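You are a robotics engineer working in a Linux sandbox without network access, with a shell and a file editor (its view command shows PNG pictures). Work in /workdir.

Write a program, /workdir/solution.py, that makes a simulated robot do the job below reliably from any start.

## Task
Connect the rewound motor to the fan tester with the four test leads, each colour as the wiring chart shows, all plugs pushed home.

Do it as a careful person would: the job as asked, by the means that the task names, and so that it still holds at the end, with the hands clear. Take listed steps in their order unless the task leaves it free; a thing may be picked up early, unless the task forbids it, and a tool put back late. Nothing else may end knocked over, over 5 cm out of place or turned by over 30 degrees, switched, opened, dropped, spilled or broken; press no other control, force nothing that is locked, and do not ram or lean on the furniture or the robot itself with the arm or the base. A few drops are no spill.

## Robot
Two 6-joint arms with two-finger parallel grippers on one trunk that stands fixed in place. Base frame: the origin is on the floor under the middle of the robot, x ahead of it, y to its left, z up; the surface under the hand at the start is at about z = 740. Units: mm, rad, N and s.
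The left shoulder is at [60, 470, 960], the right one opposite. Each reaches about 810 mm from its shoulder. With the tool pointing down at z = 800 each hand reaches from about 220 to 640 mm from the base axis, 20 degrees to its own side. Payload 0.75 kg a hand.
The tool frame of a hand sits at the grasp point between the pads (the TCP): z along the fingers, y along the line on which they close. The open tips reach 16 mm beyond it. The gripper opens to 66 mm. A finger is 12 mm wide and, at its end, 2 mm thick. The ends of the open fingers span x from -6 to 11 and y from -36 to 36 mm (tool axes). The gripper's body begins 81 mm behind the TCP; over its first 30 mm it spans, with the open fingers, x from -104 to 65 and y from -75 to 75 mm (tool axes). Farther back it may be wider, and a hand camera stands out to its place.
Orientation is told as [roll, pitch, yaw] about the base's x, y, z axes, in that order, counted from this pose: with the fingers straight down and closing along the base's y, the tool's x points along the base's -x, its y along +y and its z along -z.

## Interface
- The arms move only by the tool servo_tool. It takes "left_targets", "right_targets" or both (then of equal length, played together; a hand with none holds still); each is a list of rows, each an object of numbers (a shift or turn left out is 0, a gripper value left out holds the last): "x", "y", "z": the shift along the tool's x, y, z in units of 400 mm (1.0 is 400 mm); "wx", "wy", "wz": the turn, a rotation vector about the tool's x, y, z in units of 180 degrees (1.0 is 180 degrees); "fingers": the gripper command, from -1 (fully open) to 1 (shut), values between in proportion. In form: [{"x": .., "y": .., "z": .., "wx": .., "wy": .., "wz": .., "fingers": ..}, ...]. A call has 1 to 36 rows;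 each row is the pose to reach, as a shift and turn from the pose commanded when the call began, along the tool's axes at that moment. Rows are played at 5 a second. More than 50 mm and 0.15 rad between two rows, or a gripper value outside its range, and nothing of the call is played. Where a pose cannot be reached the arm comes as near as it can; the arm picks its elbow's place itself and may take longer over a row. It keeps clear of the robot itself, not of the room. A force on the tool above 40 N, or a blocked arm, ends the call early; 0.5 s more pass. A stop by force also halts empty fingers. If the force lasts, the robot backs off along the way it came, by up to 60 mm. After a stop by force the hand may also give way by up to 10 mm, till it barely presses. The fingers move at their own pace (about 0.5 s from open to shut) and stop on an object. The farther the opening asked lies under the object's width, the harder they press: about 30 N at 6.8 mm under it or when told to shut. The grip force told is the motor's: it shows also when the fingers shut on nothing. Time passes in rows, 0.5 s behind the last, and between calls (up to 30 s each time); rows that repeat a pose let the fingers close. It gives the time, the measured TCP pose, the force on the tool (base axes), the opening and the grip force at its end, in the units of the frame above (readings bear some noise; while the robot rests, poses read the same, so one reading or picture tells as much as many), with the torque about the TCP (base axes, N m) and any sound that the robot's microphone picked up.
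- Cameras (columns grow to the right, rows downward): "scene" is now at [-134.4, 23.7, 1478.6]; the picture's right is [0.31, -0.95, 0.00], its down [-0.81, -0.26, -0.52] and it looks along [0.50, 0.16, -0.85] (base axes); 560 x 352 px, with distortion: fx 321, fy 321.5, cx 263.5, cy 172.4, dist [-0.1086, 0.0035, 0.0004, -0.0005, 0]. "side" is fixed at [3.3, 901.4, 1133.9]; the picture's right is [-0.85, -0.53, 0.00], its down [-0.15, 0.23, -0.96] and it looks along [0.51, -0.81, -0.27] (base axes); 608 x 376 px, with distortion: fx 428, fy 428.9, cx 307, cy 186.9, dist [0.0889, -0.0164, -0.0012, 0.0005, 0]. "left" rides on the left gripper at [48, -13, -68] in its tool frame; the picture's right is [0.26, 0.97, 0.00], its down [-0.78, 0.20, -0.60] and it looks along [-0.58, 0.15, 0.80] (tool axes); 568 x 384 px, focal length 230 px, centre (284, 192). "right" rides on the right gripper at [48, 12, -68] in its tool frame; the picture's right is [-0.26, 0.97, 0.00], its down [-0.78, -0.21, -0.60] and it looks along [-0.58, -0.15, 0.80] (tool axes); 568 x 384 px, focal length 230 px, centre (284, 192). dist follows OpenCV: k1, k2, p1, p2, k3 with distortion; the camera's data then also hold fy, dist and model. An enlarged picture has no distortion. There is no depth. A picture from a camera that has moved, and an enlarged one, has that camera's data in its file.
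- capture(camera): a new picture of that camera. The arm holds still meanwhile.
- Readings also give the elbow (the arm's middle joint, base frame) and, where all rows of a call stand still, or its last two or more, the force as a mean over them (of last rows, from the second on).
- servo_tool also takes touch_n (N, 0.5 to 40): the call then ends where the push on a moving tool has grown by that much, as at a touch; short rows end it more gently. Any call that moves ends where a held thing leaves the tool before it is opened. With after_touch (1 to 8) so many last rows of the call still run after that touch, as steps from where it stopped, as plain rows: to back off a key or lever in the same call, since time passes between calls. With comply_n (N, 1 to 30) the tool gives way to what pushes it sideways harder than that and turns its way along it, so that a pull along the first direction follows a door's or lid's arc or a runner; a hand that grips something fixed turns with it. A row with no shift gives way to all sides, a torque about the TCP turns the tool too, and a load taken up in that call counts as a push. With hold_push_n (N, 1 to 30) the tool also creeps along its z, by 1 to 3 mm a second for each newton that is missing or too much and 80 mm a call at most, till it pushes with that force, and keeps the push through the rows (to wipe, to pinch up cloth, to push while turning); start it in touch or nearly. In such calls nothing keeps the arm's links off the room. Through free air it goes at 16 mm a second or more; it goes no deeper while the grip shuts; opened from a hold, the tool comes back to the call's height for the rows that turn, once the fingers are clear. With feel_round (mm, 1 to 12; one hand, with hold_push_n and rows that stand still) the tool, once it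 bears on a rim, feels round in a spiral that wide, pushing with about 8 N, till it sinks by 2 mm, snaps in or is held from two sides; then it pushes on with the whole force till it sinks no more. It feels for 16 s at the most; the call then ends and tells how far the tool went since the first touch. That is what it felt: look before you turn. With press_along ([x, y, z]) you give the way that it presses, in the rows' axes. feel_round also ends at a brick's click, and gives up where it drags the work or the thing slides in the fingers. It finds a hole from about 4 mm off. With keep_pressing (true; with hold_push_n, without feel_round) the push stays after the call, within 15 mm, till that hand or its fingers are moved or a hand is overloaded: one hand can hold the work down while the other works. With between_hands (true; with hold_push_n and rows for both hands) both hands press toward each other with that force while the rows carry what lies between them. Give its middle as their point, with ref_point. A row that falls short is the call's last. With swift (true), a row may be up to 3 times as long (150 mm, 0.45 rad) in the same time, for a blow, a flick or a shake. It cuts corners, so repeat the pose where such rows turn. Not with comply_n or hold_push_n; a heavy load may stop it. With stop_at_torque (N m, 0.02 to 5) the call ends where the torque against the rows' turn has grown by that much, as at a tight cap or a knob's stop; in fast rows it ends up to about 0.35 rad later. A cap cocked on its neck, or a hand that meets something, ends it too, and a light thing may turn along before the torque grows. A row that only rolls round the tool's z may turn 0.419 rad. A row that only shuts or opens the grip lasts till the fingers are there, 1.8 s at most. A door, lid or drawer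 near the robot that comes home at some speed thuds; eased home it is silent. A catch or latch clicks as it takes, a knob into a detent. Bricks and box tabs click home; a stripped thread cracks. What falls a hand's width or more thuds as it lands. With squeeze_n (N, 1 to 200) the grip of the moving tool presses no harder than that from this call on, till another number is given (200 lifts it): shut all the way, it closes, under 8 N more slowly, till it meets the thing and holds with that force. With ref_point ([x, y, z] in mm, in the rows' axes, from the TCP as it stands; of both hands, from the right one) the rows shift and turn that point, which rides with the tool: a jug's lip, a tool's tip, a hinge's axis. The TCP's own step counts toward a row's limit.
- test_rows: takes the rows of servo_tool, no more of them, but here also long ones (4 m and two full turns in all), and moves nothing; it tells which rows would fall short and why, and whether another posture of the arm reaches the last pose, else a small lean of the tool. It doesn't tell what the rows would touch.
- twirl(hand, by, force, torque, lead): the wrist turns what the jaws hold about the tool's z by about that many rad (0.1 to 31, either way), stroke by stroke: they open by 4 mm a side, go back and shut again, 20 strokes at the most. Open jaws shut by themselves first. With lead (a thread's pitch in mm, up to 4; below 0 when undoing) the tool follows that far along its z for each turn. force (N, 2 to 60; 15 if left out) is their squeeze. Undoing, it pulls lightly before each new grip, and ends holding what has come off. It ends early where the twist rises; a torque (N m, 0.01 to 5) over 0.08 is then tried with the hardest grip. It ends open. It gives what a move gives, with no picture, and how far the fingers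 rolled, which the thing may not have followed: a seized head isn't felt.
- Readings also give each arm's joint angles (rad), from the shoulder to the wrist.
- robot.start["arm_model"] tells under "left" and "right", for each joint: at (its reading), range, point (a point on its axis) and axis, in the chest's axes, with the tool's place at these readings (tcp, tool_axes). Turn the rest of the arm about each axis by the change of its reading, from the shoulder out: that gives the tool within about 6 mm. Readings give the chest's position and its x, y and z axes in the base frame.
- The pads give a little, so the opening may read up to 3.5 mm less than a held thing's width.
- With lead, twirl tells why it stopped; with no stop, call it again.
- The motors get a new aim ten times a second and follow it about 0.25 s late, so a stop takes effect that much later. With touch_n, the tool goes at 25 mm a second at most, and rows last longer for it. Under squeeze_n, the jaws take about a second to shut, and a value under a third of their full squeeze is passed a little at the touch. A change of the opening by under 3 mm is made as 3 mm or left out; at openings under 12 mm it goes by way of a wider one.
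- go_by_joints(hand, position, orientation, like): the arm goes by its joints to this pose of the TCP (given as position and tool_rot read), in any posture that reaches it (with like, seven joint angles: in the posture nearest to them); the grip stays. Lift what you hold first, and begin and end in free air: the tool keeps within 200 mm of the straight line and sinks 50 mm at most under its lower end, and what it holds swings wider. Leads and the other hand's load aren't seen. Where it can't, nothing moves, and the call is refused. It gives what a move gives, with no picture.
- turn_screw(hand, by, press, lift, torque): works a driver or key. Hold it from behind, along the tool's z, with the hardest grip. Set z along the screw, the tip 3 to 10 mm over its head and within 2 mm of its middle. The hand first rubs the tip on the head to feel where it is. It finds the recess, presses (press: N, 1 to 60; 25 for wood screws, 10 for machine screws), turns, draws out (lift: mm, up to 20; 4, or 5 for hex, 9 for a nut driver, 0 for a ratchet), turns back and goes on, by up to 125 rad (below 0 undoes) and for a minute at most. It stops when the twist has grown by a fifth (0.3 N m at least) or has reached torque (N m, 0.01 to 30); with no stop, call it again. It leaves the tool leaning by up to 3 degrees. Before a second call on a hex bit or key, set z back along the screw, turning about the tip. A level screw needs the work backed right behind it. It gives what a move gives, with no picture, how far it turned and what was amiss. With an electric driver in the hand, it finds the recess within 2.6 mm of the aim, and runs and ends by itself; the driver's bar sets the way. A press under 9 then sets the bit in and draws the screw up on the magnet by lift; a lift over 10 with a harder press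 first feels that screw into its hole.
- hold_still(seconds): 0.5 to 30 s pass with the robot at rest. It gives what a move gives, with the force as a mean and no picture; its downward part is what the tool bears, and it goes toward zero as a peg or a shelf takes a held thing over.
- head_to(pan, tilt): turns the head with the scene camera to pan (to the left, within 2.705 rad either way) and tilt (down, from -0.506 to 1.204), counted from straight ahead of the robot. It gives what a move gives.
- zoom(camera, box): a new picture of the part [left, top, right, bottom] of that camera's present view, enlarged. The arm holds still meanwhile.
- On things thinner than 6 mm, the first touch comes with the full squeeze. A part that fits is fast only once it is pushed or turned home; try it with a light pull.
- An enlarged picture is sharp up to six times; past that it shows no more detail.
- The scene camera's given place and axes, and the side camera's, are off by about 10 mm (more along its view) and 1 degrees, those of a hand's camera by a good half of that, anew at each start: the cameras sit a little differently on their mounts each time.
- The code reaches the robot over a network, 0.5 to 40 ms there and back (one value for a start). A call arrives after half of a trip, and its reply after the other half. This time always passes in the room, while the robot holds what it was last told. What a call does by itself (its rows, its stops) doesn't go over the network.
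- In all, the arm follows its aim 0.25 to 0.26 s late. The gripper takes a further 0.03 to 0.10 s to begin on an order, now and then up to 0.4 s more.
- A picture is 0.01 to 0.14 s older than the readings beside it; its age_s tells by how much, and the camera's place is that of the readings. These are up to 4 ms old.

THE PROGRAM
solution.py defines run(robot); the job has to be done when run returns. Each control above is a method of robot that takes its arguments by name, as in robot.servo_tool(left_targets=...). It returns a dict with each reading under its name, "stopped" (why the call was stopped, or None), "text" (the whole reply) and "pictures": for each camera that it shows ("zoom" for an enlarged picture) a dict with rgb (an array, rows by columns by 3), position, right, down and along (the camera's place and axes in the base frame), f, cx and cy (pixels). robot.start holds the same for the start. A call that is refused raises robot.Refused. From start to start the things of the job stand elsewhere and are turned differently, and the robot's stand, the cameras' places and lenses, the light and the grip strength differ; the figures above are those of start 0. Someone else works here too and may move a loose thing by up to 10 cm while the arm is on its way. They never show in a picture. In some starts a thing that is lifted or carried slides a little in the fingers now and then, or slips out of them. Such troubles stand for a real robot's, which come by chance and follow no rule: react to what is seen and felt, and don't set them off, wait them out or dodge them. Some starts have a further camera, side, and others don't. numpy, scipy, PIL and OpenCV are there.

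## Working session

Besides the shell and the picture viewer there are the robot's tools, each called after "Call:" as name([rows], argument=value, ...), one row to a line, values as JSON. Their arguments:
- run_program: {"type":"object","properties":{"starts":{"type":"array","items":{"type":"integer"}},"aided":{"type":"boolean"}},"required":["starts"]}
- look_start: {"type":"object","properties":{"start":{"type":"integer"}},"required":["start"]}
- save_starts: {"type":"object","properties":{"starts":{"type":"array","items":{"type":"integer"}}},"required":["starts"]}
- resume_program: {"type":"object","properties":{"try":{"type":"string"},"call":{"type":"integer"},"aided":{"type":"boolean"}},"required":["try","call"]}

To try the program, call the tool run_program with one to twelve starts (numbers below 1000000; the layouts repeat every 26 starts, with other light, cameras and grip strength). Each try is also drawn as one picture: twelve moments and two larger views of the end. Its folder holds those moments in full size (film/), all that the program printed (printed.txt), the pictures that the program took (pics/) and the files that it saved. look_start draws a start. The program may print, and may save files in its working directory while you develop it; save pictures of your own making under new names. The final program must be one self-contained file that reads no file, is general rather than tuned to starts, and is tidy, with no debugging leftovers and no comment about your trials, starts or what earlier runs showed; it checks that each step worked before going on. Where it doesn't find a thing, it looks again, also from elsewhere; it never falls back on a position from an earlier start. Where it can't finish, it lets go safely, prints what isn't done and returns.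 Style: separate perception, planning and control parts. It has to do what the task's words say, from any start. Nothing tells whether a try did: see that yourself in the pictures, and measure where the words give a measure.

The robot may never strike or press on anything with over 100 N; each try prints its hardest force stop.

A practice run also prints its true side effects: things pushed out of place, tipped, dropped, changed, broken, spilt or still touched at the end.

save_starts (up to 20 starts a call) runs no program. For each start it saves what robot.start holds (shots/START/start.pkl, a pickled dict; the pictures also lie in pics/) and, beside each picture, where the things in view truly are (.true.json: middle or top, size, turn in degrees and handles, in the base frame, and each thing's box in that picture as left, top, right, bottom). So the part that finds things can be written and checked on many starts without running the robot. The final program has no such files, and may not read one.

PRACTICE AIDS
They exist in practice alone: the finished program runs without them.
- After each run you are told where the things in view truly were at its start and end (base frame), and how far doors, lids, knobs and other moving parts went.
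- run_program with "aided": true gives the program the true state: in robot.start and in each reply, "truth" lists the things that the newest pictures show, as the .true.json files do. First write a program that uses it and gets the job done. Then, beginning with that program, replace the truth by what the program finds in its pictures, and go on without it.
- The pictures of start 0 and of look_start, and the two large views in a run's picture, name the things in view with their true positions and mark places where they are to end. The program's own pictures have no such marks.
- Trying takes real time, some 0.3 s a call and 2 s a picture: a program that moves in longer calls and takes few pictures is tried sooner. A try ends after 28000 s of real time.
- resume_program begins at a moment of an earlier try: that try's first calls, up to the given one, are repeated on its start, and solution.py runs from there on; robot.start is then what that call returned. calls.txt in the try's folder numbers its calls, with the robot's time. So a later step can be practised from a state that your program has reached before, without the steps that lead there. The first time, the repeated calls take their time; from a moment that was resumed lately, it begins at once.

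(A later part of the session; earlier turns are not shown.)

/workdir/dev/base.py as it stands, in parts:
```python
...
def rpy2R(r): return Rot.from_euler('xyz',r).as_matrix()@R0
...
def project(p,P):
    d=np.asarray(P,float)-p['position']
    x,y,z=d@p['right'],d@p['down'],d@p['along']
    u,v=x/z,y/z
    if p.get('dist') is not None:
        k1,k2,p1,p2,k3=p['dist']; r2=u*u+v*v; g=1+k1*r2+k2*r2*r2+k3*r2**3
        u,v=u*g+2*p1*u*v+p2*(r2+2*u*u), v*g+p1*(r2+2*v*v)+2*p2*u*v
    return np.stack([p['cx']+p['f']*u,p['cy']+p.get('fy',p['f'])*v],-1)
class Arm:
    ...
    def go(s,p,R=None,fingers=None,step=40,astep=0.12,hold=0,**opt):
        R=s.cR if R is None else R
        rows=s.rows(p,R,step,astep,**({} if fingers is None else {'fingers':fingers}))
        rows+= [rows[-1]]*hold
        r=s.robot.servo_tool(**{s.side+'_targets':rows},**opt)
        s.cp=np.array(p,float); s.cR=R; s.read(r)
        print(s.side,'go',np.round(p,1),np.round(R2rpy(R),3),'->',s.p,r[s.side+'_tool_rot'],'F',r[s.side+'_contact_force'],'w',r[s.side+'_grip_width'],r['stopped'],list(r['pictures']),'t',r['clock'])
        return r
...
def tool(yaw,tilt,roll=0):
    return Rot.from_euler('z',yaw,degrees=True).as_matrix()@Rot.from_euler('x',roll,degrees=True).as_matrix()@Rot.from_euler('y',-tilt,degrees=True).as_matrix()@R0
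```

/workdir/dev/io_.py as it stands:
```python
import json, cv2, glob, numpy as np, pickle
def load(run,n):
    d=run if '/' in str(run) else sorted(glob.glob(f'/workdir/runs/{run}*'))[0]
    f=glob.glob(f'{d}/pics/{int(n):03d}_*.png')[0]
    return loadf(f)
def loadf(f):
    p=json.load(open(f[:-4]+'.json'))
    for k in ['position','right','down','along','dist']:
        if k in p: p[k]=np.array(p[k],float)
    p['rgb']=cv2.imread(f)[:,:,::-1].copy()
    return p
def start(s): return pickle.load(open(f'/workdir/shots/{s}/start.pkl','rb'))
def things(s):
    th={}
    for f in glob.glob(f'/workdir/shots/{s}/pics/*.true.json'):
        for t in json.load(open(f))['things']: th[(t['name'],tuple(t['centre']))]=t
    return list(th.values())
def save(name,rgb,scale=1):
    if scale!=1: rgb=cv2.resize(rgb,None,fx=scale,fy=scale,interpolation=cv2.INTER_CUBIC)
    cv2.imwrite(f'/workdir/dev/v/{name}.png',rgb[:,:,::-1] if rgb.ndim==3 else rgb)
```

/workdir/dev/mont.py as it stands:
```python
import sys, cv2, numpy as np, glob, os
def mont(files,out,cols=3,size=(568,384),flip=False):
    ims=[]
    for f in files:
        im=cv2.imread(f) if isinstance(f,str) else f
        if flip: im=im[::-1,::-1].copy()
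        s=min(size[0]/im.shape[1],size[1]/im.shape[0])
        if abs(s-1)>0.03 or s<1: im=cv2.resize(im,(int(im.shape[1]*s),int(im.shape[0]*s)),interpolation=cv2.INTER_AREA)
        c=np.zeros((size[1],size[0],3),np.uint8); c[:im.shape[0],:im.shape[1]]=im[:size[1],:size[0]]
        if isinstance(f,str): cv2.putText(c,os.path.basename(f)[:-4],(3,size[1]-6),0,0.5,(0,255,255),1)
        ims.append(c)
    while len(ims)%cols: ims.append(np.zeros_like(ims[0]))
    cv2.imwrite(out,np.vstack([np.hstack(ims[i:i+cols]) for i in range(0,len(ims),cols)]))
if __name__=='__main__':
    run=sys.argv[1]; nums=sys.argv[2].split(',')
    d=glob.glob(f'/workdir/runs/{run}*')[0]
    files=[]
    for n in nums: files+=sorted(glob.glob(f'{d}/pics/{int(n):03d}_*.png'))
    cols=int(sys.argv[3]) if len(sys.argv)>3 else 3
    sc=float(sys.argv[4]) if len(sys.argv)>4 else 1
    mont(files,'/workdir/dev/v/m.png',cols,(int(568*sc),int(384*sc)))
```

Call:
run_program(starts=[1,2,3,4,5,6,7,8,9,10,11,12], aided=true)

```text
start 1: the program ran to its end; ended at 5 s after 8 calls; force stops 0; side effects: none; picture: runs/005_start1/film.png
truly, at the start (base frame, mm): yellow test lead middle [335.0, 129.0, 743.0]; yellow test plug middle [382.0, 397.0, 746.0], turned 25.0 degrees; yellow test plug middle [280.0, -137.0, 746.0], turned 39.0 degrees; black test lead middle [325.0, 114.0, 745.0]; black test plug middle [323.0, 373.0, 746.0], turned -144.0 degrees; black test plug middle [320.0, -143.0, 746.0], turned -46.0 degrees; red test lead middle [371.0, 0.0, 743.0]; red test plug middle [379.0, 272.0, 746.0], turned -163.0 degrees; red test plug middle [379.0, -270.0, 746.0], turned -1.0 degrees; blue test lead middle [433.0, -51.0, 743.0]; blue test plug middle [399.0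, 207.0, 746.0], turned -144.0 degrees; blue test plug middle [469.0, -308.0, 746.0], turned -10.0 degrees; fan tester middle [533.0, -48.0, 815.0], turned -91.0 degrees; rewound motor middle [558.0, 204.0, 805.0], turned -75.0 degrees; cabin fan rotor middle [337.0, -424.0, 754.0], turned -50.0 degrees
truly, at the end (base frame, mm): yellow test lead middle [335.0, 129.0, 743.0]; yellow test plug middle [382.0, 397.0, 746.0], turned 25.0 degrees; yellow test plug middle [280.0, -137.0, 746.0], turned 39.0 degrees; black test lead middle [325.0, 114.0, 745.0]; black test plug middle [323.0, 373.0, 746.0], turned -144.0 degrees; black test plug middle [320.0, -143.0, 746.0], turned -46.0 degrees; red test lead middle [371.0, 0.0, 743.0]; red test plug middle [379.0, 272.0, 746.0], turned -163.0 degrees; red test plug middle [379.0, -270.0, 746.0], turned -1.0 degrees; blue test lead middle [433.0, -51.0, 743.0]; blue test plug middle [399.0, 207.0, 746.0], turned -144.0 degrees; blue test plug middle [469.0, -308.0, 746.0], turned -10.0 degrees; knurled thumb screw middle [338.0, -572.0, 757.0], turned -90.0 degrees; knurled thumb screw middle [292.0, -572.0, 757.0], turned -90.0 degrees; cabin fan rotor middle [337.0, -424.0, 754.0], turned -50.0 degrees; cabin fan rear guard middle [520.0, -510.0, 762.0], turned -78.0 degrees

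start 2: the program ran to its end; ended at 5 s after 8 calls; force stops 0; side effects: none; picture: runs/005_start2/film.png
truly, at the start (base frame, mm): yellow test lead middle [271.0, 111.0, 743.0]; yellow test plug middle [246.0, 382.0, 746.0], turned -20.0 degrees; yellow test plug middle [295.0, -159.0, 746.0], turned -27.0 degrees; black test lead middle [347.0, 186.0, 743.0]; black test plug middle [364.0, 446.0, 746.0], turned 34.0 degrees; black test plug middle [320.0, -71.0, 746.0], turned 18.0 degrees; red test lead middle [344.0, 94.0, 743.0]; red test plug middle [310.0, 361.0, 746.0], turned -29.0 degrees; red test plug middle [356.0, -173.0, 746.0], turned -23.0 degrees; blue test lead middle [450.0, 85.0, 743.0]; blue test plug middle [424.0, 344.0, 746.0], turned -145.0 degrees; blue test plug middle [478.0, -173.0, 746.0], turned -12.0 degrees; fan tester middle [577.0, -27.0, 815.0], turned -88.0 degrees; cabin fan rotor middle [337.0, -374.0, 754.0], turned -50.0 degrees; rewound motor middle [558.0, 225.0, 805.0], turned -91.0 degrees
truly, at the end (base frame, mm): yellow test lead middle [271.0, 111.0, 743.0]; yellow test plug middle [246.0, 382.0, 746.0], turned -20.0 degrees; yellow test plug middle [295.0, -159.0, 746.0], turned -27.0 degrees; black test lead middle [347.0, 186.0, 743.0]; black test plug middle [364.0, 446.0, 746.0], turned 34.0 degrees; black test plug middle [320.0, -71.0, 746.0], turned 18.0 degrees; red test lead middle [344.0, 94.0, 743.0]; red test plug middle [310.0, 361.0, 746.0], turned -29.0 degrees; red test plug middle [356.0, -173.0, 746.0], turned -23.0 degrees; blue test lead middle [450.0, 85.0, 743.0]; blue test plug middle [424.0, 344.0, 746.0], turned -145.0 degrees; blue test plug middle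 [478.0, -173.0, 746.0], turned -12.0 degrees; knurled thumb screw middle [338.0, -522.0, 757.0], turned -90.0 degrees; knurled thumb screw middle [292.0, -522.0, 757.0], turned -90.0 degrees; cabin fan rotor middle [337.0, -374.0, 754.0], turned -50.0 degrees; cabin fan rear guard middle [520.0, -460.0, 762.0], turned -78.0 degrees

start 3: the program ran to its end; ended at 5 s after 8 calls; force stops 0; side effects: none; picture: runs/005_start3/film.png
truly, at the start (base frame, mm): yellow test lead middle [371.0, 111.0, 743.0]; yellow test plug middle [388.0, 383.0, 746.0], turned -9.0 degrees; yellow test plug middle [345.0, -158.0, 746.0], turned -178.0 degrees; black test lead middle [468.0, 157.0, 743.0]; black test plug middle [428.0, 415.0, 746.0], turned 126.0 degrees; black test plug middle [509.0, -99.0, 746.0], turned -35.0 degrees; red test lead middle [382.0, 8.0, 743.0]; red test plug middle [356.0, 277.0, 746.0], turned -100.0 degrees; red test plug middle [415.0, -260.0, 746.0], turned -32.0 degrees; blue test lead middle [476.0, 91.0, 743.0]; blue test plug middle [503.0, 350.0, 746.0], turned -77.0 degrees; blue test plug middle [456.0, -167.0, 746.0], turned -121.0 degrees; rewound motor middle [596.0, 171.0, 805.0], turned -83.0 degrees; fan tester middle [624.0, -74.0, 815.0], turned -98.0 degrees
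truly, at the end (base frame, mm): yellow test lead middle [371.0, 111.0, 743.0]; yellow test plug middle [388.0, 383.0, 746.0], turned -9.0 degrees; yellow test plug middle [345.0, -158.0, 746.0], turned -178.0 degrees; black test lead middle [468.0, 157.0, 743.0]; black test plug middle [428.0, 415.0, 746.0], turned 126.0 degrees; black test plug middle [509.0, -99.0, 746.0], turned -35.0 degrees; red test lead middle [382.0, 8.0, 743.0]; red test plug middle [356.0, 277.0, 746.0], turned -100.0 degrees; red test plug middle [415.0, -260.0, 746.0], turned -32.0 degrees; blue test lead middle [476.0, 91.0, 743.0]; blue test plug middle [503.0, 350.0, 746.0], turned -77.0 degrees; blue test plug middle [456.0, -167.0, 746.0], turned -121.0 degrees; knurled thumb screw middle [342.0, -572.0, 757.0], turned -90.0 degrees; knurled thumb screw middle [388.0, -572.0, 757.0], turned -90.0 degrees; cabin fan rotor middle [387.0, -424.0, 754.0], turned -50.0 degrees; cabin fan rear guard middle [570.0, -510.0, 762.0], turned -78.0 degrees

start 4: the program ran to its end; ended at 5 s after 8 calls; force stops 0; side effects: none; picture: runs/005_start4/film.png
truly, at the start (base frame, mm): yellow test lead middle [338.0, 212.0, 743.0]; yellow test plug middle [373.0, 481.0, 746.0], turned -33.0 degrees; yellow test plug middle [304.0, -58.0, 746.0], turned -40.0 degrees; black test lead middle [390.0, 100.0, 743.0]; black test plug middle [389.0, 360.0, 746.0], turned -96.0 degrees; black test plug middle [393.0, -160.0, 746.0], turned -27.0 degrees; red test lead middle [416.0, 162.0, 743.0]; red test plug middle [408.0, 435.0, 746.0], turned -119.0 degrees; red test plug middle [426.0, -109.0, 746.0], turned -22.0 degrees; blue test lead middle [504.0, 85.0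, 743.0]; blue test plug middle [455.0, 341.0, 746.0], turned -140.0 degrees; blue test plug middle [555.0, -169.0, 746.0], turned -7.0 degrees; cabin fan rotor middle [387.0, -324.0, 754.0], turned -50.0 degrees; fan tester middle [621.0, 28.0, 815.0], turned -98.0 degrees
truly, at the end (base frame, mm): yellow test lead middle [338.0, 212.0, 743.0]; yellow test plug middle [373.0, 481.0, 746.0], turned -33.0 degrees; yellow test plug middle [304.0, -58.0, 746.0], turned -40.0 degrees; black test lead middle [390.0, 100.0, 743.0]; black test plug middle [389.0, 360.0, 746.0], turned -96.0 degrees; black test plug middle [393.0, -160.0, 746.0], turned -27.0 degrees; red test lead middle [416.0, 162.0, 743.0]; red test plug middle [408.0, 435.0, 746.0], turned -119.0 degrees; red test plug middle [426.0, -109.0, 746.0], turned -22.0 degrees; blue test lead middle [504.0, 85.0, 743.0]; blue test plug middle [455.0, 341.0, 746.0], turned -140.0 degrees; blue test plug middle [555.0, -169.0, 746.0], turned -7.0 degrees; knurled thumb screw middle [342.0, -472.0, 757.0], turned -90.0 degrees; knurled thumb screw middle [388.0, -472.0, 757.0], turned -90.0 degrees; cabin fan rotor middle [387.0, -324.0, 754.0], turned -50.0 degrees; cabin fan rear guard middle [570.0, -410.0, 762.0], turned -78.0 degrees

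start 5: the program ran to its end; ended at 5 s after 8 calls; force stops 0; side effects: none; picture: runs/005_start5/film.png
truly, at the start (base frame, mm): yellow test lead middle [334.0, 120.0, 743.0]; yellow test plug middle [334.0, 391.0, 746.0], turned -25.0 degrees; yellow test plug middle [298.0, -145.0, 746.0], turned 152.0 degrees; black test lead middle [347.0, 3.0, 744.0]; black test plug middle [316.0, 257.0, 748.0], turned -8.0 degrees; black test plug middle [349.0, -253.0, 746.0], turned -91.0 degrees; red test lead middle [400.0, -53.0, 743.0]; red test plug middle [403.0, 220.0, 746.0], turned -121.0 degrees; red test plug middle [399.0, -324.0, 746.0], turned -24.0 degrees; blue test lead middle [437.0, 64.0, 743.0]; blue test plug middle [413.0, 324.0, 746.0], turned -146.0 degrees; blue test plug middle [464.0, -194.0, 746.0], turned -12.0 degrees; rewound motor middle [584.0, 110.0, 805.0], turned -95.0 degrees; fan tester middle [591.0, -136.0, 815.0], turned -94.0 degrees
truly, at the end (base frame, mm): yellow test lead middle [334.0, 120.0, 743.0]; yellow test plug middle [334.0, 391.0, 746.0], turned -25.0 degrees; yellow test plug middle [298.0, -145.0, 746.0], turned 152.0 degrees; black test lead middle [347.0, 3.0, 744.0]; black test plug middle [316.0, 257.0, 748.0], turned -8.0 degrees; black test plug middle [349.0, -253.0, 746.0], turned -91.0 degrees; red test lead middle [400.0, -53.0, 743.0]; red test plug middle [403.0, 220.0, 746.0], turned -121.0 degrees; red test plug middle [399.0, -324.0, 746.0], turned -24.0 degrees; blue test lead middle [437.0, 64.0, 743.0]; blue test plug middle [413.0, 324.0, 746.0], turned -146.0 degrees; blue test plug middle [464.0, -194.0, 746.0], turned -12.0 degrees; knurled thumb screw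 middle [338.0, -622.0, 757.0], turned -90.0 degrees; knurled thumb screw middle [292.0, -622.0, 757.0], turned -90.0 degrees; cabin fan rotor middle [337.0, -474.0, 754.0], turned -50.0 degrees; cabin fan rear guard middle [520.0, -560.0, 762.0], turned -78.0 degrees

start 6: the program ran to its end; ended at 5 s after 8 calls; force stops 0; side effects: none; picture: runs/005_start6/film.png
truly, at the start (base frame, mm): yellow test lead middle [379.0, 145.0, 743.0]; yellow test plug middle [427.0, 413.0, 746.0], turned -36.0 degrees; yellow test plug middle [331.0, -123.0, 746.0], turned -43.0 degrees; black test lead middle [505.0, 158.0, 743.0]; black test plug middle [543.0, 415.0, 746.0], turned -107.0 degrees; black test plug middle [454.0, -94.0, 746.0], turned 178.0 degrees; red test lead middle [442.0, 22.0, 743.0]; red test plug middle [449.0, 294.0, 746.0], turned -127.0 degrees; red test plug middle [443.0, -249.0, 746.0], turned -38.0 degrees; blue test lead middle [495.0, 18.0, 743.0]; blue test plug middle [493.0, 274.0, 746.0], turned -133.0 degrees; blue test plug middle [503.0, -240.0, 746.0], turned -21.0 degrees; fan tester middle [580.0, -60.0, 815.0], turned -93.0 degrees
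truly, at the end (base frame, mm): yellow test lead middle [379.0, 145.0, 743.0]; yellow test plug middle [427.0, 413.0, 746.0], turned -36.0 degrees; yellow test plug middle [331.0, -123.0, 746.0], turned -43.0 degrees; black test lead middle [505.0, 158.0, 743.0]; black test plug middle [543.0, 415.0, 746.0], turned -107.0 degrees; black test plug middle [454.0, -94.0, 746.0], turned 178.0 degrees; red test lead middle [442.0, 22.0, 743.0]; red test plug middle [449.0, 294.0, 746.0], turned -127.0 degrees; red test plug middle [443.0, -249.0, 746.0], turned -38.0 degrees; blue test lead middle [495.0, 18.0, 743.0]; blue test plug middle [493.0, 274.0, 746.0], turned -133.0 degrees; blue test plug middle [503.0, -240.0, 746.0], turned -21.0 degrees; knurled thumb screw middle [342.0, -572.0, 757.0], turned -90.0 degrees; knurled thumb screw middle [388.0, -572.0, 757.0], turned -90.0 degrees; cabin fan rotor middle [387.0, -424.0, 754.0], turned -50.0 degrees; cabin fan rear guard middle [570.0, -510.0, 762.0], turned -78.0 degrees

start 7: the program ran to its end; ended at 5 s after 8 calls; force stops 0; side effects: none; picture: runs/005_start7/film.png
truly, at the start (base frame, mm): yellow test lead middle [254.0, 100.0, 743.0]; yellow test plug middle [294.0, 369.0, 746.0], turned -25.0 degrees; yellow test plug middle [208.0, -168.0, 746.0], turned 62.0 degrees; black test lead middle [261.0, 24.0, 743.0]; black test plug middle [226.0, 281.0, 746.0], turned -81.0 degrees; black test plug middle [289.0, -231.0, 746.0], turned -11.0 degrees; red test lead middle [341.0, 87.0, 744.0]; red test plug middle [377.0, 350.0, 746.0], turned -87.0 degrees; red test plug middle [352.0, -133.0, 749.0], turned -26.0 degrees; blue test lead middle [341.0, -48.0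, 743.0]; blue test plug middle [349.0, 210.0, 746.0], turned 161.0 degrees; blue test plug middle [320.0, -303.0, 746.0], turned -11.0 degrees; rewound motor middle [507.0, 118.0, 805.0], turned -90.0 degrees; fan tester middle [503.0, -128.0, 815.0], turned -103.0 degrees; wiring chart middle [713.0, 5.0, 928.0], turned -93.0 degrees; cabin fan rotor middle [287.0, -474.0, 754.0], turned -50.0 degrees
truly, at the end (base frame, mm): yellow test lead middle [254.0, 100.0, 743.0]; yellow test plug middle [294.0, 369.0, 746.0], turned -25.0 degrees; yellow test plug middle [208.0, -168.0, 746.0], turned 62.0 degrees; black test lead middle [261.0, 24.0, 743.0]; black test plug middle [226.0, 281.0, 746.0], turned -81.0 degrees; black test plug middle [289.0, -231.0, 746.0], turned -11.0 degrees; red test lead middle [341.0, 87.0, 744.0]; red test plug middle [377.0, 350.0, 746.0], turned -87.0 degrees; red test plug middle [352.0, -133.0, 749.0], turned -26.0 degrees; blue test lead middle [341.0, -48.0, 743.0]; blue test plug middle [349.0, 210.0, 746.0], turned 161.0 degrees; blue test plug middle [320.0, -303.0, 746.0], turned -11.0 degrees; knurled thumb screw middle [288.0, -622.0, 757.0], turned -90.0 degrees; cabin fan rotor middle [287.0, -474.0, 754.0], turned -50.0 degrees; knurled thumb screw middle [242.0, -622.0, 757.0], turned -90.0 degrees; cabin fan rear guard middle [470.0, -560.0, 762.0], turned -78.0 degrees

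start 8: the program ran to its end; ended at 5 s after 8 calls; force stops 0; side effects: none; picture: runs/005_start8/film.png
truly, at the start (base frame, mm): yellow test lead middle [247.0, 47.0, 743.0]; yellow test plug middle [252.0, 319.0, 746.0], turned -27.0 degrees; yellow test plug middle [242.0, -225.0, 746.0], turned -33.0 degrees; black test lead middle [298.0, 52.0, 743.0]; black test plug middle [319.0, 312.0, 746.0], turned -101.0 degrees; black test plug middle [279.0, -207.0, 746.0], turned -32.0 degrees; red test lead middle [399.0, 137.0, 743.0]; red test plug middle [397.0, 409.0, 746.0], turned -109.0 degrees; red test plug middle [403.0, -133.0, 746.0], turned -1.0 degrees; blue test lead middle [364.0, 59.0, 743.0]; blue test plug middle [446.0, 298.0, 746.0], turned -158.0 degrees; blue test plug middle [337.0, -197.0, 746.0], turned -46.0 degrees; fan tester middle [550.0, -46.0, 815.0], turned -104.0 degrees; rewound motor middle [565.0, 212.0, 805.0], turned -79.0 degrees; cabin fan rotor middle [337.0, -374.0, 754.0], turned -50.0 degrees
truly, at the end (base frame, mm): yellow test lead middle [247.0, 47.0, 743.0]; yellow test plug middle [252.0, 319.0, 746.0], turned -27.0 degrees; yellow test plug middle [242.0, -225.0, 746.0], turned -33.0 degrees; black test lead middle [298.0, 52.0, 743.0]; black test plug middle [319.0, 312.0, 746.0], turned -101.0 degrees; black test plug middle [279.0, -207.0, 746.0], turned -32.0 degrees; red test lead middle [399.0, 137.0, 743.0]; red test plug middle [397.0, 409.0, 746.0], turned -109.0 degrees; red test plug middle [403.0, -133.0, 746.0], turned -1.0 degrees; blue test lead middle [364.0, 59.0, 743.0]; blue test plug middle [446.0, 298.0, 746.0], turned -158.0 degrees; blue test plug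 middle [337.0, -197.0, 746.0], turned -46.0 degrees; knurled thumb screw middle [338.0, -522.0, 757.0], turned -90.0 degrees; knurled thumb screw middle [292.0, -522.0, 757.0], turned -90.0 degrees; cabin fan rotor middle [337.0, -374.0, 754.0], turned -50.0 degrees; cabin fan rear guard middle [520.0, -460.0, 762.0], turned -78.0 degrees

start 9: the program ran to its end; ended at 5 s after 8 calls; force stops 0; side effects: none; picture: runs/005_start9/film.png
truly, at the start (base frame, mm): yellow test lead middle [223.0, 33.0, 743.0]; yellow test plug middle [212.0, 304.0, 746.0], turned -23.0 degrees; yellow test plug middle [233.0, -239.0, 746.0], turned -30.0 degrees; black test lead middle [307.0, -45.0, 744.0]; black test plug middle [296.0, 210.0, 746.0], turned -101.0 degrees; black test plug middle [300.0, -297.0, 746.0], turned -35.0 degrees; red test lead middle [292.0, 16.0, 743.0]; red test plug middle [313.0, 285.0, 746.0], turned -110.0 degrees; red test plug middle [269.0, -248.0, 746.0], turned -71.0 degrees; blue test lead middle [419.0, -77.0, 743.0]; blue test plug middle [366.0, 178.0, 746.0], turned -139.0 degrees; blue test plug middle [476.0, -330.0, 746.0], turned -5.0 degrees; rewound motor middle [527.0, 141.0, 805.0], turned -89.0 degrees; fan tester middle [528.0, -116.0, 815.0], turned -92.0 degrees
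truly, at the end (base frame, mm): yellow test lead middle [223.0, 33.0, 743.0]; yellow test plug middle [212.0, 304.0, 746.0], turned -23.0 degrees; yellow test plug middle [233.0, -239.0, 746.0], turned -30.0 degrees; black test lead middle [307.0, -45.0, 744.0]; black test plug middle [296.0, 210.0, 746.0], turned -101.0 degrees; black test plug middle [300.0, -297.0, 746.0], turned -35.0 degrees; red test lead middle [292.0, 16.0, 743.0]; red test plug middle [313.0, 285.0, 746.0], turned -110.0 degrees; red test plug middle [269.0, -248.0, 746.0], turned -71.0 degrees; blue test lead middle [419.0, -77.0, 743.0]; blue test plug middle [366.0, 178.0, 746.0], turned -139.0 degrees; blue test plug middle [476.0, -330.0, 746.0], turned -5.0 degrees; knurled thumb screw middle [288.0, -622.0, 757.0], turned -90.0 degrees; cabin fan rotor middle [287.0, -474.0, 754.0], turned -50.0 degrees; knurled thumb screw middle [242.0, -622.0, 757.0], turned -90.0 degrees; cabin fan rear guard middle [470.0, -560.0, 762.0], turned -78.0 degrees

start 10: the program ran to its end; ended at 5 s after 8 calls; force stops 0; side effects: none; picture: runs/005_start10/film.png
truly, at the start (base frame, mm): yellow test lead middle [297.0, 197.0, 743.0]; yellow test plug middle [294.0, 469.0, 746.0], turned -25.0 degrees; yellow test plug middle [301.0, -75.0, 746.0], turned -32.0 degrees; black test lead middle [328.0, 57.0, 743.0]; black test plug middle [347.0, 317.0, 746.0], turned -100.0 degrees; black test plug middle [310.0, -202.0, 746.0], turned -32.0 degrees; red test lead middle [396.0, 124.0, 743.0]; red test plug middle [401.0, 397.0, 746.0], turned -121.0 degrees; red test plug middle [394.0, -147.0, 746.0], turned -24.0 degrees; blue test lead middle [481.0,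 44.0, 743.0]; blue test plug middle [426.0, 298.0, 746.0], turned -139.0 degrees; blue test plug middle [539.0, -209.0, 746.0], turned -5.0 degrees; rewound motor middle [571.0, 236.0, 805.0], turned -79.0 degrees; fan tester middle [588.0, -11.0, 815.0], turned -86.0 degrees; cabin fan rotor middle [337.0, -374.0, 754.0], turned -50.0 degrees; wiring chart middle [776.0, 136.0, 928.0], turned -90.0 degrees
truly, at the end (base frame, mm): yellow test lead middle [297.0, 197.0, 743.0]; yellow test plug middle [294.0, 469.0, 746.0], turned -25.0 degrees; yellow test plug middle [301.0, -75.0, 746.0], turned -32.0 degrees; black test lead middle [328.0, 57.0, 743.0]; black test plug middle [347.0, 317.0, 746.0], turned -100.0 degrees; black test plug middle [310.0, -202.0, 746.0], turned -32.0 degrees; red test lead middle [396.0, 124.0, 743.0]; red test plug middle [401.0, 397.0, 746.0], turned -121.0 degrees; red test plug middle [394.0, -147.0, 746.0], turned -24.0 degrees; blue test lead middle [481.0, 44.0, 743.0]; blue test plug middle [426.0, 298.0, 746.0], turned -139.0 degrees; blue test plug middle [539.0, -209.0, 746.0], turned -5.0 degrees; knurled thumb screw middle [292.0, -522.0, 757.0], turned -90.0 degrees; knurled thumb screw middle [338.0, -522.0, 757.0], turned -90.0 degrees; cabin fan rotor middle [337.0, -374.0, 754.0], turned -50.0 degrees; cabin fan rear guard middle [520.0, -460.0, 762.0], turned -78.0 degrees

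start 11: the program ran to its end; ended at 5 s after 8 calls; force stops 0; side effects: none; picture: runs/005_start11/film.png
truly, at the start (base frame, mm): yellow test lead middle [271.0, 95.0, 743.0]; yellow test plug middle [279.0, 367.0, 746.0], turned -27.0 degrees; yellow test plug middle [262.0, -176.0, 746.0], turned -34.0 degrees; black test lead middle [337.0, 73.0, 743.0]; black test plug middle [355.0, 334.0, 746.0], turned -100.0 degrees; black test plug middle [319.0, -185.0, 746.0], turned -32.0 degrees; red test lead middle [370.0, 39.0, 743.0]; red test plug middle [386.0, 311.0, 746.0], turned -124.0 degrees; red test plug middle [358.0, -232.0, 746.0], turned -27.0 degrees; blue test lead middle [436.0, 91.0, 743.0]; blue test plug middle [457.0, 351.0, 746.0], turned -155.0 degrees; blue test plug middle [419.0, -168.0, 746.0], turned -22.0 degrees; fan tester middle [592.0, -28.0, 815.0], turned -92.0 degrees; cabin fan rotor middle [337.0, -374.0, 754.0], turned -50.0 degrees; rewound motor middle [571.0, 220.0, 805.0], turned -94.0 degrees
truly, at the end (base frame, mm): yellow test lead middle [271.0, 95.0, 743.0]; yellow test plug middle [279.0, 367.0, 746.0], turned -27.0 degrees; yellow test plug middle [262.0, -176.0, 746.0], turned -34.0 degrees; black test lead middle [337.0, 73.0, 743.0]; black test plug middle [355.0, 334.0, 746.0], turned -100.0 degrees; black test plug middle [319.0, -185.0, 746.0], turned -32.0 degrees; red test lead middle [370.0, 39.0, 743.0]; red test plug middle [386.0, 311.0, 746.0], turned -124.0 degrees; red test plug middle [358.0, -232.0, 746.0], turned -27.0 degrees; blue test lead middle [436.0, 91.0, 743.0]; blue test plug middle [457.0, 351.0, 746.0], turned -155.0 degrees; blue test plug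 middle [419.0, -168.0, 746.0], turned -22.0 degrees; knurled thumb screw middle [338.0, -522.0, 757.0], turned -90.0 degrees; knurled thumb screw middle [292.0, -522.0, 757.0], turned -90.0 degrees; cabin fan rotor middle [337.0, -374.0, 754.0], turned -50.0 degrees; cabin fan rear guard middle [520.0, -460.0, 762.0], turned -78.0 degrees

start 12: the program ran to its end; ended at 5 s after 8 calls; force stops 0; side effects: none; picture: runs/005_start12/film.png
truly, at the start (base frame, mm): yellow test lead middle [291.0, 76.0, 743.0]; yellow test plug middle [282.0, 348.0, 746.0], turned -23.0 degrees; yellow test plug middle [301.0, -196.0, 746.0], turned -30.0 degrees; black test lead middle [352.0, 2.0, 743.0]; black test plug middle [349.0, 262.0, 746.0], turned -95.0 degrees; black test plug middle [356.0, -258.0, 746.0], turned -27.0 degrees; red test lead middle [388.0, 128.0, 743.0]; red test plug middle [380.0, 401.0, 746.0], turned -119.0 degrees; red test plug middle [399.0, -142.0, 746.0], turned -22.0 degrees; blue test lead middle [449.0, 18.0, 743.0]; blue test plug middle [431.0, 278.0, 746.0], turned -147.0 degrees; blue test plug middle [471.0, -241.0, 746.0], turned -13.0 degrees; rewound motor middle [559.0, 168.0, 805.0], turned -74.0 degrees; fan tester middle [539.0, -79.0, 815.0], turned -88.0 degrees
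truly, at the end (base frame, mm): yellow test lead middle [291.0, 76.0, 743.0]; yellow test plug middle [282.0, 348.0, 746.0], turned -23.0 degrees; yellow test plug middle [301.0, -196.0, 746.0], turned -30.0 degrees; black test lead middle [352.0, 2.0, 743.0]; black test plug middle [349.0, 262.0, 746.0], turned -95.0 degrees; black test plug middle [356.0, -258.0, 746.0], turned -27.0 degrees; red test lead middle [388.0, 128.0, 743.0]; red test plug middle [380.0, 401.0, 746.0], turned -119.0 degrees; red test plug middle [399.0, -142.0, 746.0], turned -22.0 degrees; blue test lead middle [449.0, 18.0, 743.0]; blue test plug middle [431.0, 278.0, 746.0], turned -147.0 degrees; blue test plug middle [471.0, -241.0, 746.0], turned -13.0 degrees; knurled thumb screw middle [338.0, -572.0, 757.0], turned -90.0 degrees; knurled thumb screw middle [292.0, -572.0, 757.0], turned -90.0 degrees; cabin fan rotor middle [337.0, -424.0, 754.0], turned -50.0 degrees; cabin fan rear guard middle [520.0, -510.0, 762.0], turned -78.0 degrees
```

```bash
cd /workdir/dev; python3 -c "
from mont import *
f=[]
for s in [6,7,9]:
    f+=[f'/workdir/runs/005_start{s}/pics/00{n}_zoom.png' for n in (4,5,6,8)]
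mont(f,'v/m.png',4,(448,282))"
```

```text
(no output)
```

View /workdir/dev/v/m.png

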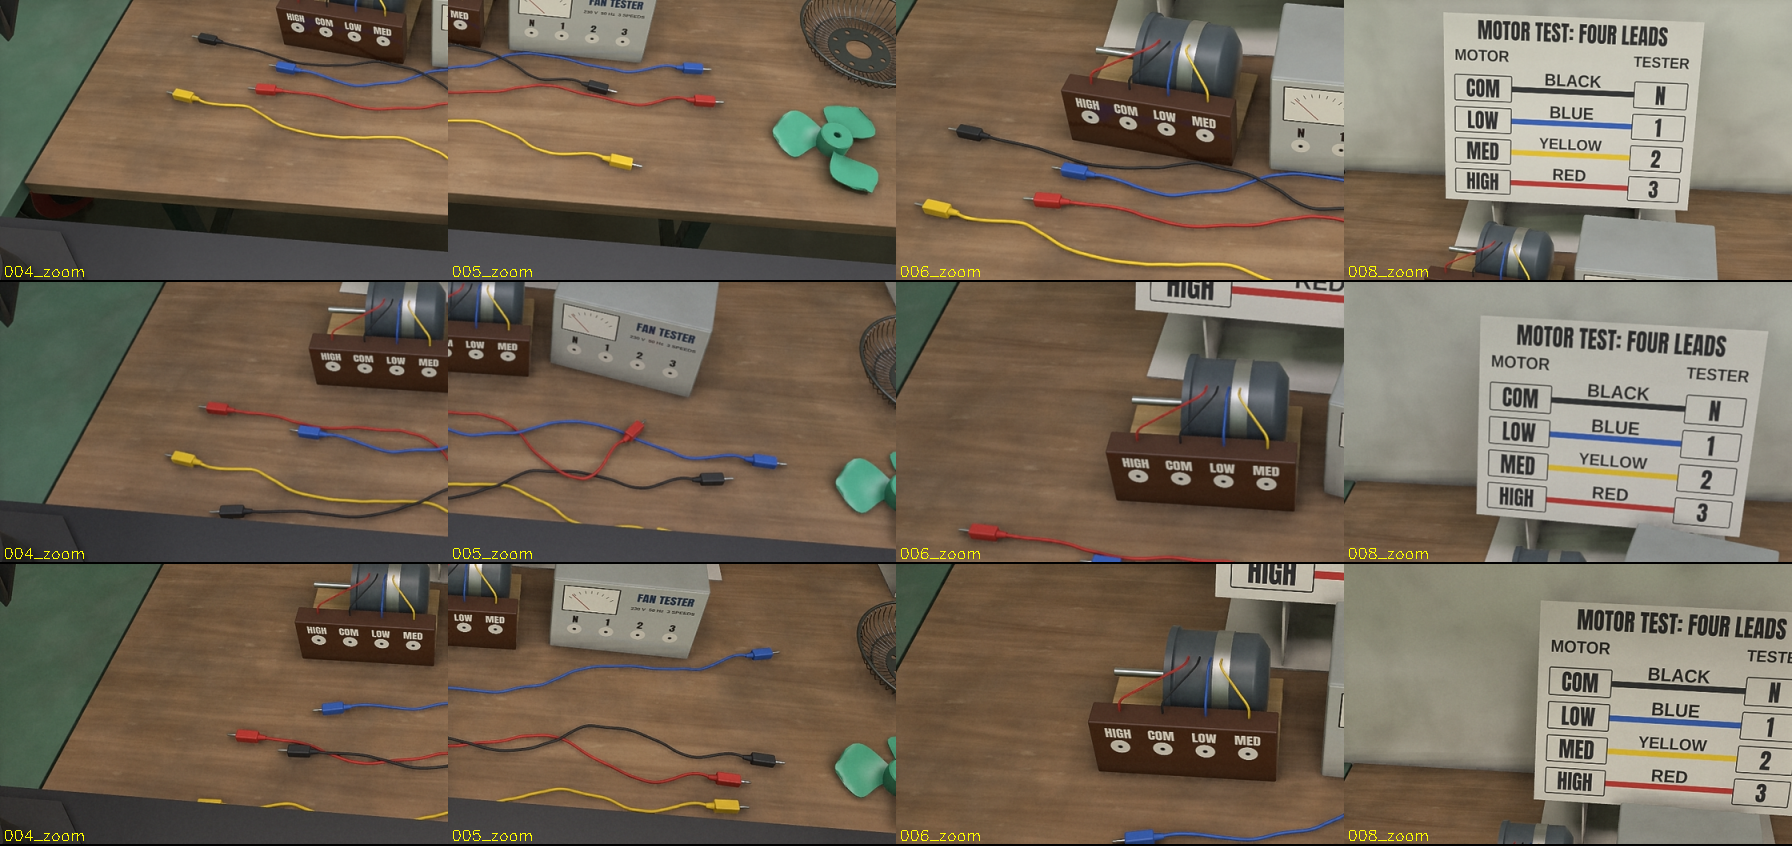

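```bash
cd /workdir/dev; cat > col.py <<'EOF'
from io_ import *; from base import *
np.set_printoptions(precision=2,suppress=True,linewidth=200)
rows={c:[] for c in ['black','blue','yellow','red']}
for s in range(1,13):
    T=things(s)
    for n in (4,5):
        p=load(f'/workdir/runs/005_start{s}',n)
        X,Y=np.meshgrid(np.arange(200,640.),np.arange(-420,580.),indexing='ij')
        uv=project(p,np.dstack([X,Y,np.full_like(X,746.5)])).astype(np.float32)-.5
        im=cv2.remap(p['rgb'],uv[...,0],uv[...,1],cv2.INTER_LINEAR).astype(np.float32)
        ok=(uv[...,0]>0)&(uv[...,0]<559)&(uv[...,1]>0)&(uv[...,1]<349)
        wood=np.median(im[ok&(X>300)&(X<500)&(Y>-300)&(Y<400)],0)
        d=np.log(cv2.blur(im,(7,7))+8)-np.log(wood+8); F=np.dstack([d[...,0]-d[...,1],d[...,2]-d[...,1],d[...,1]])
        for t in T:
            if 'plug' not in t['name']: continue
            c=t['name'].split()[0]; x,y=t['centre'][:2]
            if x<260: continue
            m=ok&(np.hypot(X-x,Y-y)<35)
            if m.sum()<3800: continue
            sc={'black':-F[...,2]-abs(F[...,0]+.35)-abs(F[...,1]-.35),'blue':F[...,1]-F[...,0],'red':F[...,0],'yellow':-F[...,1]}[c]
            i=np.where(m,sc,-9).argmax(); rows[c].append(F.reshape(-1,3)[i])
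        if n==4:
            w=F[ok&(X>300)&(X<500)&(Y>-300)&(Y<400)]
            print(s,wood,np.percentile(w,[10,90],axis=0).T.ravel())
for c,r in rows.items():
    r=np.array(r); print(c,len(r),np.percentile(r,[5,50,95],axis=0).T)
EOF
python3 col.py
```

```text
1 [127.  93.  68.] [-0.04  0.11 -0.19  0.06 -0.41  0.13]
2 [140. 109.  85.] [-0.03  0.03 -0.03  0.07 -0.28  0.14]
3 [116.  94.  75.] [-0.03  0.01 -0.01  0.08 -0.25  0.14]
4 [162. 126.  93.] [-0.05  0.01 -0.03  0.06 -0.22  0.16]
5 [156. 124.  96.] [-0.05  0.01 -0.03  0.05 -0.21  0.11]
6 [140. 110.  84.] [-0.03  0.01 -0.03  0.03 -0.17  0.14]
7 [117.  92.  71.] [-0.03  0.21 -0.14  0.08 -0.83  0.11]
8 [136. 106.  81.] [-0.03  0.03 -0.03  0.06 -0.28  0.11]
9 [118.  91.  67.] [-0.02  0.19 -0.1   0.03 -0.73  0.1 ]
10 [159. 135. 106.] [-0.03  0.05 -0.03  0.07 -0.29  0.13]
11 [152. 118.  92.] [-0.04  0.01 -0.02  0.08 -0.23  0.12]
12 [118.  88.  68.] [-0.04  0.19 -0.04  0.06 -0.47  0.12]
black 23 [[-0.17 -0.12 -0.06]
 [ 0.11  0.16  0.21]
 [-1.21 -1.07 -0.92]]
blue 24 [[-0.71 -0.68 -0.65]
 [ 0.81  0.83  0.85]
 [-0.24 -0.09  0.  ]]
yellow 18 [[-0.04 -0.01  0.  ]
 [-1.11 -1.07 -0.84]
 [ 0.03  0.1   0.29]]
red 24 [[ 0.83  0.88  0.93]
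 [ 0.01  0.05  0.11]
 [-1.11 -1.   -0.77]]
```

```bash
cd /workdir; cat dev/base.py > solution.py; cat >> solution.py <<'EOF'
np.set_printoptions(precision=1,suppress=True,linewidth=200)
J=[0,1,3,4,5,6]
class Kin:
    def __init__(s,m):
        s.at=np.array(m['at'])[J]; s.pt=np.array(m['point'])[J]+[0,0,960]; s.ax=np.array(m['axis'])[J]; s.tcp=np.array(m['tcp'])+[0,0,960]; s.R=np.array(m['tool_axes']).T
    def fk(s,q):
        p=s.tcp.copy(); R=s.R.copy()
        for j in range(5,-1,-1):
            r=Rot.from_rotvec(s.ax[j]*(q[j]-s.at[j])).as_matrix(); p=s.pt[j]+r@(p-s.pt[j]); R=r@R
        return p,R
    def jac(s,q):
        p,R=s.fk(q); M=[]
        for j in range(6):
            d=q.copy(); d[j]+=1e-4; p2,R2=s.fk(d); M.append(np.r_[R.T@(p2-p),Rot.from_matrix(R.T@R2).as_rotvec()]/1e-4)
        return np.array(M).T
def row(v): return dict(zip(['x','y','z','wx','wy','wz'],map(float,np.r_[v[:3]/400,v[3:]/np.pi])))
def run(robot):
    L=Arm(robot,'left'); Rr=Arm(robot,'right')
    Rr.go([330,-300,1050],rpy2R([0,0,0]))
    K=Kin(robot.start['arm_model']['left'])
    Q=lambda r: np.array(r['left_joint angles'])[J]
    r=L.go([460,250,820],tool(5,25))
    for i in range(3): r=robot.hold_still(seconds=10); print(r['left_position'],Q(r)*1000)
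    q0=Q(r); M=K.jac(q0); print(M)
    # all joints stepped together, staircase
    cur=0
    for step in [3]*8+[-3]*16+[3]*8:
        r=robot.servo_tool(left_targets=[row(M@np.ones(6)*step/1000)]); cur+=step
        print(cur,(Q(r)-q0)*1000)
    r=robot.hold_still(seconds=3); print('rest',(Q(r)-q0)*1000)
    # pulses
    for amp in [10,-10,15,-15,20,-20,30,-30]:
        r=robot.servo_tool(left_targets=[row(M@np.ones(6)*a/1000) for a in (amp,amp,0)]); print('pulse',amp,(Q(r)-q0)*1000)
    for name,seq in [('fast',[30,-27,24,-21,18,-15,12,-9,6,0]),('slow',np.repeat([24,-21,18,-15,12,-9,6,0],2))]:
        for sg in (1,-1):
            robot.servo_tool(left_targets=[row(M@np.ones(6)*a*sg/1000) for a in (40,40,0)])
            r=robot.servo_tool(left_targets=[row(M@np.ones(6)*a/1000) for a in seq]); print(name,(Q(r)-q0)*1000,r['left_position'])
EOF
```

```text
(no output)
```

Call:
run_program(starts=[0,7], aided=true)

```text
start 0: the program crashed; ended at 73 s after 48 calls; force stops 0; side effects: none; picture: runs/006_start0/film.png
truly, at the start (base frame, mm): yellow test lead middle [472.0, 235.0, 743.0]; yellow test plug middle [443.0, 498.0, 746.0], turned -48.0 degrees; yellow test plug middle [505.0, -28.0, 746.0], turned -42.0 degrees; black test lead middle [337.0, 149.0, 743.0]; black test plug middle [362.0, 409.0, 746.0], turned -102.0 degrees; black test plug middle [313.0, -109.0, 746.0], turned -33.0 degrees; red test lead middle [381.0, 112.0, 743.0]; red test plug middle [415.0, 383.0, 746.0], turned -129.0 degrees; red test plug middle [351.0, -158.0, 746.0], turned -26.0 degrees; blue test lead middle [478.0, 146.0, 743.0]; blue test plug middle [476.0, 406.0, 746.0], turned 172.0 degrees; blue test plug middle [471.0, -114.0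, 746.0], turned 7.0 degrees; rewound motor middle [608.0, 296.0, 805.0], turned -82.0 degrees; cabin fan rotor middle [387.0, -324.0, 754.0], turned -50.0 degrees; fan tester middle [626.0, 34.0, 815.0], turned -104.0 degrees
truly, at the end (base frame, mm): yellow test lead middle [472.0, 235.0, 743.0]; yellow test plug middle [443.0, 498.0, 746.0], turned -48.0 degrees; yellow test plug middle [505.0, -28.0, 746.0], turned -42.0 degrees; black test lead middle [337.0, 149.0, 743.0]; black test plug middle [362.0, 409.0, 746.0], turned -102.0 degrees; black test plug middle [313.0, -109.0, 746.0], turned -33.0 degrees; red test lead middle [381.0, 112.0, 743.0]; red test plug middle [415.0, 383.0, 746.0], turned -129.0 degrees; red test plug middle [351.0, -158.0, 746.0], turned -26.0 degrees; blue test lead middle [478.0, 146.0, 743.0]; blue test plug middle [476.0, 406.0, 746.0], turned 172.0 degrees; blue test plug middle [471.0, -114.0, 746.0], turned 7.0 degrees; rewound motor middle [608.0, 296.0, 805.0], turned -82.0 degrees; fan tester middle [626.0, 34.0, 815.0], turned -104.0 degrees; cabin fan rotor middle [387.0, -324.0, 754.0], turned -50.0 degrees; knurled thumb screw middle [342.0, -472.0, 757.0], turned -90.0 degrees
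 t 4.1
[461.1, 247.4, 821.5] [ 625.  414. 1922. -559.  536. 1152.]
[461.1, 247.7, 820.7] [ 625.  415. 1923. -559.  534. 1152.]
[461.0, 248.3, 819.9] [ 623.  417. 1923. -560.  534. 1152.]
[[ 230.5  287.3  386.7   92.9   81.1    0.1]
 [-381.8   90.9  252.8  -41.2  182.5    0. ]
 [-106.   368.8  129.1   -0.    -0.1   -0. ]
 [   0.4   -0.6   -0.6    0.2   -0.9   -0. ]
 [   0.     0.8    0.8    0.5    0.4    0. ]
 [   0.9    0.3    0.3   -0.9    0.    -1. ]]
3 [ 0.  0.  0. -7.  0. 19.]
6 [ 4.  0.  6. -9.  2. 26.]
9 [11.  0. 11. -9.  4. 30.]
12 [12.  2. 14. -7.  4. 33.]
15 [12.  5. 16.  8.  7. 23.]
18 [14.  7. 20.  8.  9. 31.]
21 [19. 11. 23.  8. 11. 40.]
24 [21. 12. 28.  8. 12. 44.]
21 [21. 14. 28. 15. 16. 35.]
18 [19. 14. 27. 10. 11. 28.]
15 [18. 14. 27.  8. 11. 30.]
12 [16. 14. 23. -4.  9. 37.]
9 [14. 14. 18.  0.  9. 30.]
6 [11. 14. 18. -4.  7. 24.]
3 [ 7. 14. 14. -4.  7. 19.]
0 [ 4. 14.  6.  0.  7.  9.]
-3 [  0.  12.   6. -11.   2.   9.]
-6 [  0.   9.   6. -23.  -7.  21.]
-9 [ -7.   5.   4. -18.  -9.   2.]
-12 [ -9.   4.   2. -25. -16.   9.]
-15 [-14.   2.  -5. -18. -16.  -5.]
-18 [-14.  -3.  -5. -26. -16.   0.]
-21 [-21. -12.  -8. -26. -26.  -5.]
-24 [-23. -12. -10. -23. -26. -18.]
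-21 [-23. -12. -12. -26. -26. -12.]
-18 [-19. -12. -12. -28. -23.  -9.]
-15 [-17. -12. -12. -23. -23.  -9.]
-12 [-14. -12. -12. -25. -16.   3.]
-9 [-12. -12. -10. -14. -16.   2.]
-6 [ -9. -12.  -8. -14. -10.   3.]
-3 [ -7. -12.  -5.  -9.  -5.   5.]
0 [ -3. -10.   2. -11.  -5.  12.]
rest [ -3. -10.   4. -11.  -5.  14.]
pulse 10 [  5.   0.   7. -14.   0.  26.]
pulse -10 [  2.   0.   4. -21.   0.  26.]
pulse 15 [ 2.  5. 11. -9.  4. 19.]
pulse -15 [  0.   0.   2. -12.  -2.  12.]
pulse 20 [ 0. 14.  7.  0.  5.  3.]
pulse -20 [ -2.  -2.  -7. -12.   0.  12.]
pulse 30 [ 2. 12. 11. -2.  5. 10.]
pulse -30 [  0. -14.   2. -12.  -5.  19.]
Traceback (most recent call last):
  File "solution.py", line 76, in run
    r=robot.servo_tool(left_targets=[row(M@np.ones(6)*a/1000) for a in seq]); print(name,(Q(r)-q0)*1000,r['left_position'])
Refused: row 2 steps farther than a row can; nothing moved

start 7: the program crashed; ended at 72 s after 48 calls; force stops 1, the hardest at 51 N; side effects: tl motor is still touched; picture: runs/006_start7/film.png
truly, at the start (base frame, mm): yellow test lead middle [254.0, 100.0, 743.0]; yellow test plug middle [294.0, 369.0, 746.0], turned -25.0 degrees; yellow test plug middle [208.0, -168.0, 746.0], turned 62.0 degrees; black test lead middle [261.0, 24.0, 743.0]; black test plug middle [226.0, 281.0, 746.0], turned -81.0 degrees; black test plug middle [289.0, -231.0, 746.0], turned -11.0 degrees; red test lead middle [341.0, 87.0, 744.0]; red test plug middle [377.0, 350.0, 746.0], turned -87.0 degrees; red test plug middle [352.0, -133.0, 749.0], turned -26.0 degrees; blue test lead middle [341.0, -48.0, 743.0]; blue test plug middle [349.0, 210.0, 746.0], turned 161.0 degrees; blue test plug middle [320.0, -303.0, 746.0],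 turned -11.0 degrees; rewound motor middle [507.0, 118.0, 805.0], turned -90.0 degrees; fan tester middle [503.0, -128.0, 815.0], turned -103.0 degrees; wiring chart middle [713.0, 5.0, 928.0], turned -93.0 degrees; cabin fan rotor middle [287.0, -474.0, 754.0], turned -50.0 degrees
truly, at the end (base frame, mm): yellow test lead middle [254.0, 100.0, 743.0]; yellow test plug middle [294.0, 369.0, 746.0], turned -25.0 degrees; yellow test plug middle [208.0, -168.0, 746.0], turned 62.0 degrees; black test lead middle [261.0, 24.0, 743.0]; black test plug middle [226.0, 281.0, 746.0], turned -81.0 degrees; black test plug middle [289.0, -231.0, 746.0], turned -11.0 degrees; red test lead middle [341.0, 87.0, 744.0]; red test plug middle [377.0, 350.0, 746.0], turned -87.0 degrees; red test plug middle [352.0, -133.0, 749.0], turned -26.0 degrees; blue test lead middle [341.0, -48.0, 743.0]; blue test plug middle [349.0, 210.0, 746.0], turned 161.0 degrees; blue test plug middle [320.0, -303.0, 746.0], turned -11.0 degrees; rewound motor middle [507.0, 118.0, 805.0], turned -90.0 degrees; fan tester middle [503.0, -128.0, 815.0], turned -103.0 degrees; wiring chart middle [713.0, 5.0, 928.0], turned -93.0 degrees; cabin fan rotor middle [287.0, -474.0, 754.0], turned -50.0 degrees
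ter the stop); the commanded pose is now the measured one [] t 3.7
[453.4, 233.9, 843.4] [ 653.  370. 1894. -468.  607. 1098.]
[453.2, 234.0, 843.4] [ 653.  370. 1894. -468.  609. 1096.]
[453.1, 234.1, 843.4] [ 653.  370. 1894. -466.  609. 1096.]
[[ 251.   259.8  367.3  101.7   91.2   -0. ]
 [-370.    87.5  259.2  -52.1  177.7    0.1]
 [-101.6  382.1  153.    -0.    -0.1    0. ]
 [   0.4   -0.6   -0.6    0.3   -0.9   -0. ]
 [   0.     0.7    0.7    0.5    0.5   -0. ]
 [   0.9    0.3    0.3   -0.8    0.    -1. ]]
3 [0. 0. 0. 2. 0. 2.]
6 [ 1.  0.  0. -2.  2. 16.]
9 [ 1.  0.  1. -2.  4. 23.]
12 [ 1.  0.  0.  0.  5. 33.]
15 [ 3.  0.  1.  0.  5. 38.]
18 [ 5.  0.  1.  0. 11. 52.]
21 [ 5.  0.  1.  7. 12. 54.]
24 [ 5. -2.  1. 10. 18. 58.]
21 [ 7. -2.  0.  9. 19. 58.]
18 [ 7. -2.  3.  3. 16. 54.]
15 [ 7. -2.  3.  5. 14. 47.]
12 [ 5. -2.  3.  7. 11. 26.]
9 [ 5. -2.  3.  3. 11. 21.]
6 [ 5. -2.  3.  3.  9. 14.]
3 [ 5. -2.  1. -5.  9. 12.]
0 [ 3. -2.  1. -3.  7.  2.]
-3 [-2. -2.  1. -3. -2. -2.]
-6 [-2. -2. -6. -3.  4. -3.]
-9 [ -7.  -2.  -7.  -9.  -7. -10.]
-12 [ -9.  -2.  -7.  -9. -10. -12.]
-15 [-12.  -2.  -7. -16. -19. -10.]
-18 [-14.  -3. -13. -14. -17. -14.]
-21 [-16.  -3. -14. -19. -21. -14.]
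-24 [-21.  -3. -18. -19. -21. -28.]
-21 [-21.  -3. -18. -21. -28. -21.]
-18 [-18.  -3. -18. -26. -24. -14.]
-15 [-18.  -3. -18. -21. -21. -10.]
-12 [-14.  -3. -18. -19. -16.  -5.]
-9 [-11.  -5. -13. -14. -16.  -5.]
-6 [-7. -5. -9. -9. -9. -3.]
-3 [-7. -5. -6. -7. -7. -3.]
0 [ 0. -3. -6. -7.  2.  5.]
rest [ 0. -3. -6. -5.  4.  4.]
pulse 10 [ 5.  2. -2. -3.  5. 18.]
pulse -10 [ -2.   2.   0. -10.  -3.  16.]
pulse 15 [ 0.  0.  0. -5.  0. 16.]
pulse -15 [-4.  0. -7. -3. -3.  0.]
pulse 20 [ 0.  2. -4. -2.  5. 14.]
pulse -20 [-5.  0. -4. -2. -5. -5.]
pulse 30 [-2.  0. -2.  5.  5. -5.]
pulse -30 [ -2.  -3. -16.  -5.   4.  -5.]
Traceback (most recent call last):
  File "solution.py", line 76, in run
    r=robot.servo_tool(left_targets=[row(M@np.ones(6)*a/1000) for a in seq]); print(name,(Q(r)-q0)*1000,r['left_position'])
Refused: row 2 steps farther than a row can; nothing moved
```

```bash
cd /workdir; paste <(cut -c1-70 runs/006_start0/printed.txt) <(cut -c1-70 runs/006_start7/printed.txt) | column -t -s$'\t'
```

```text
bash: column: command not found
```

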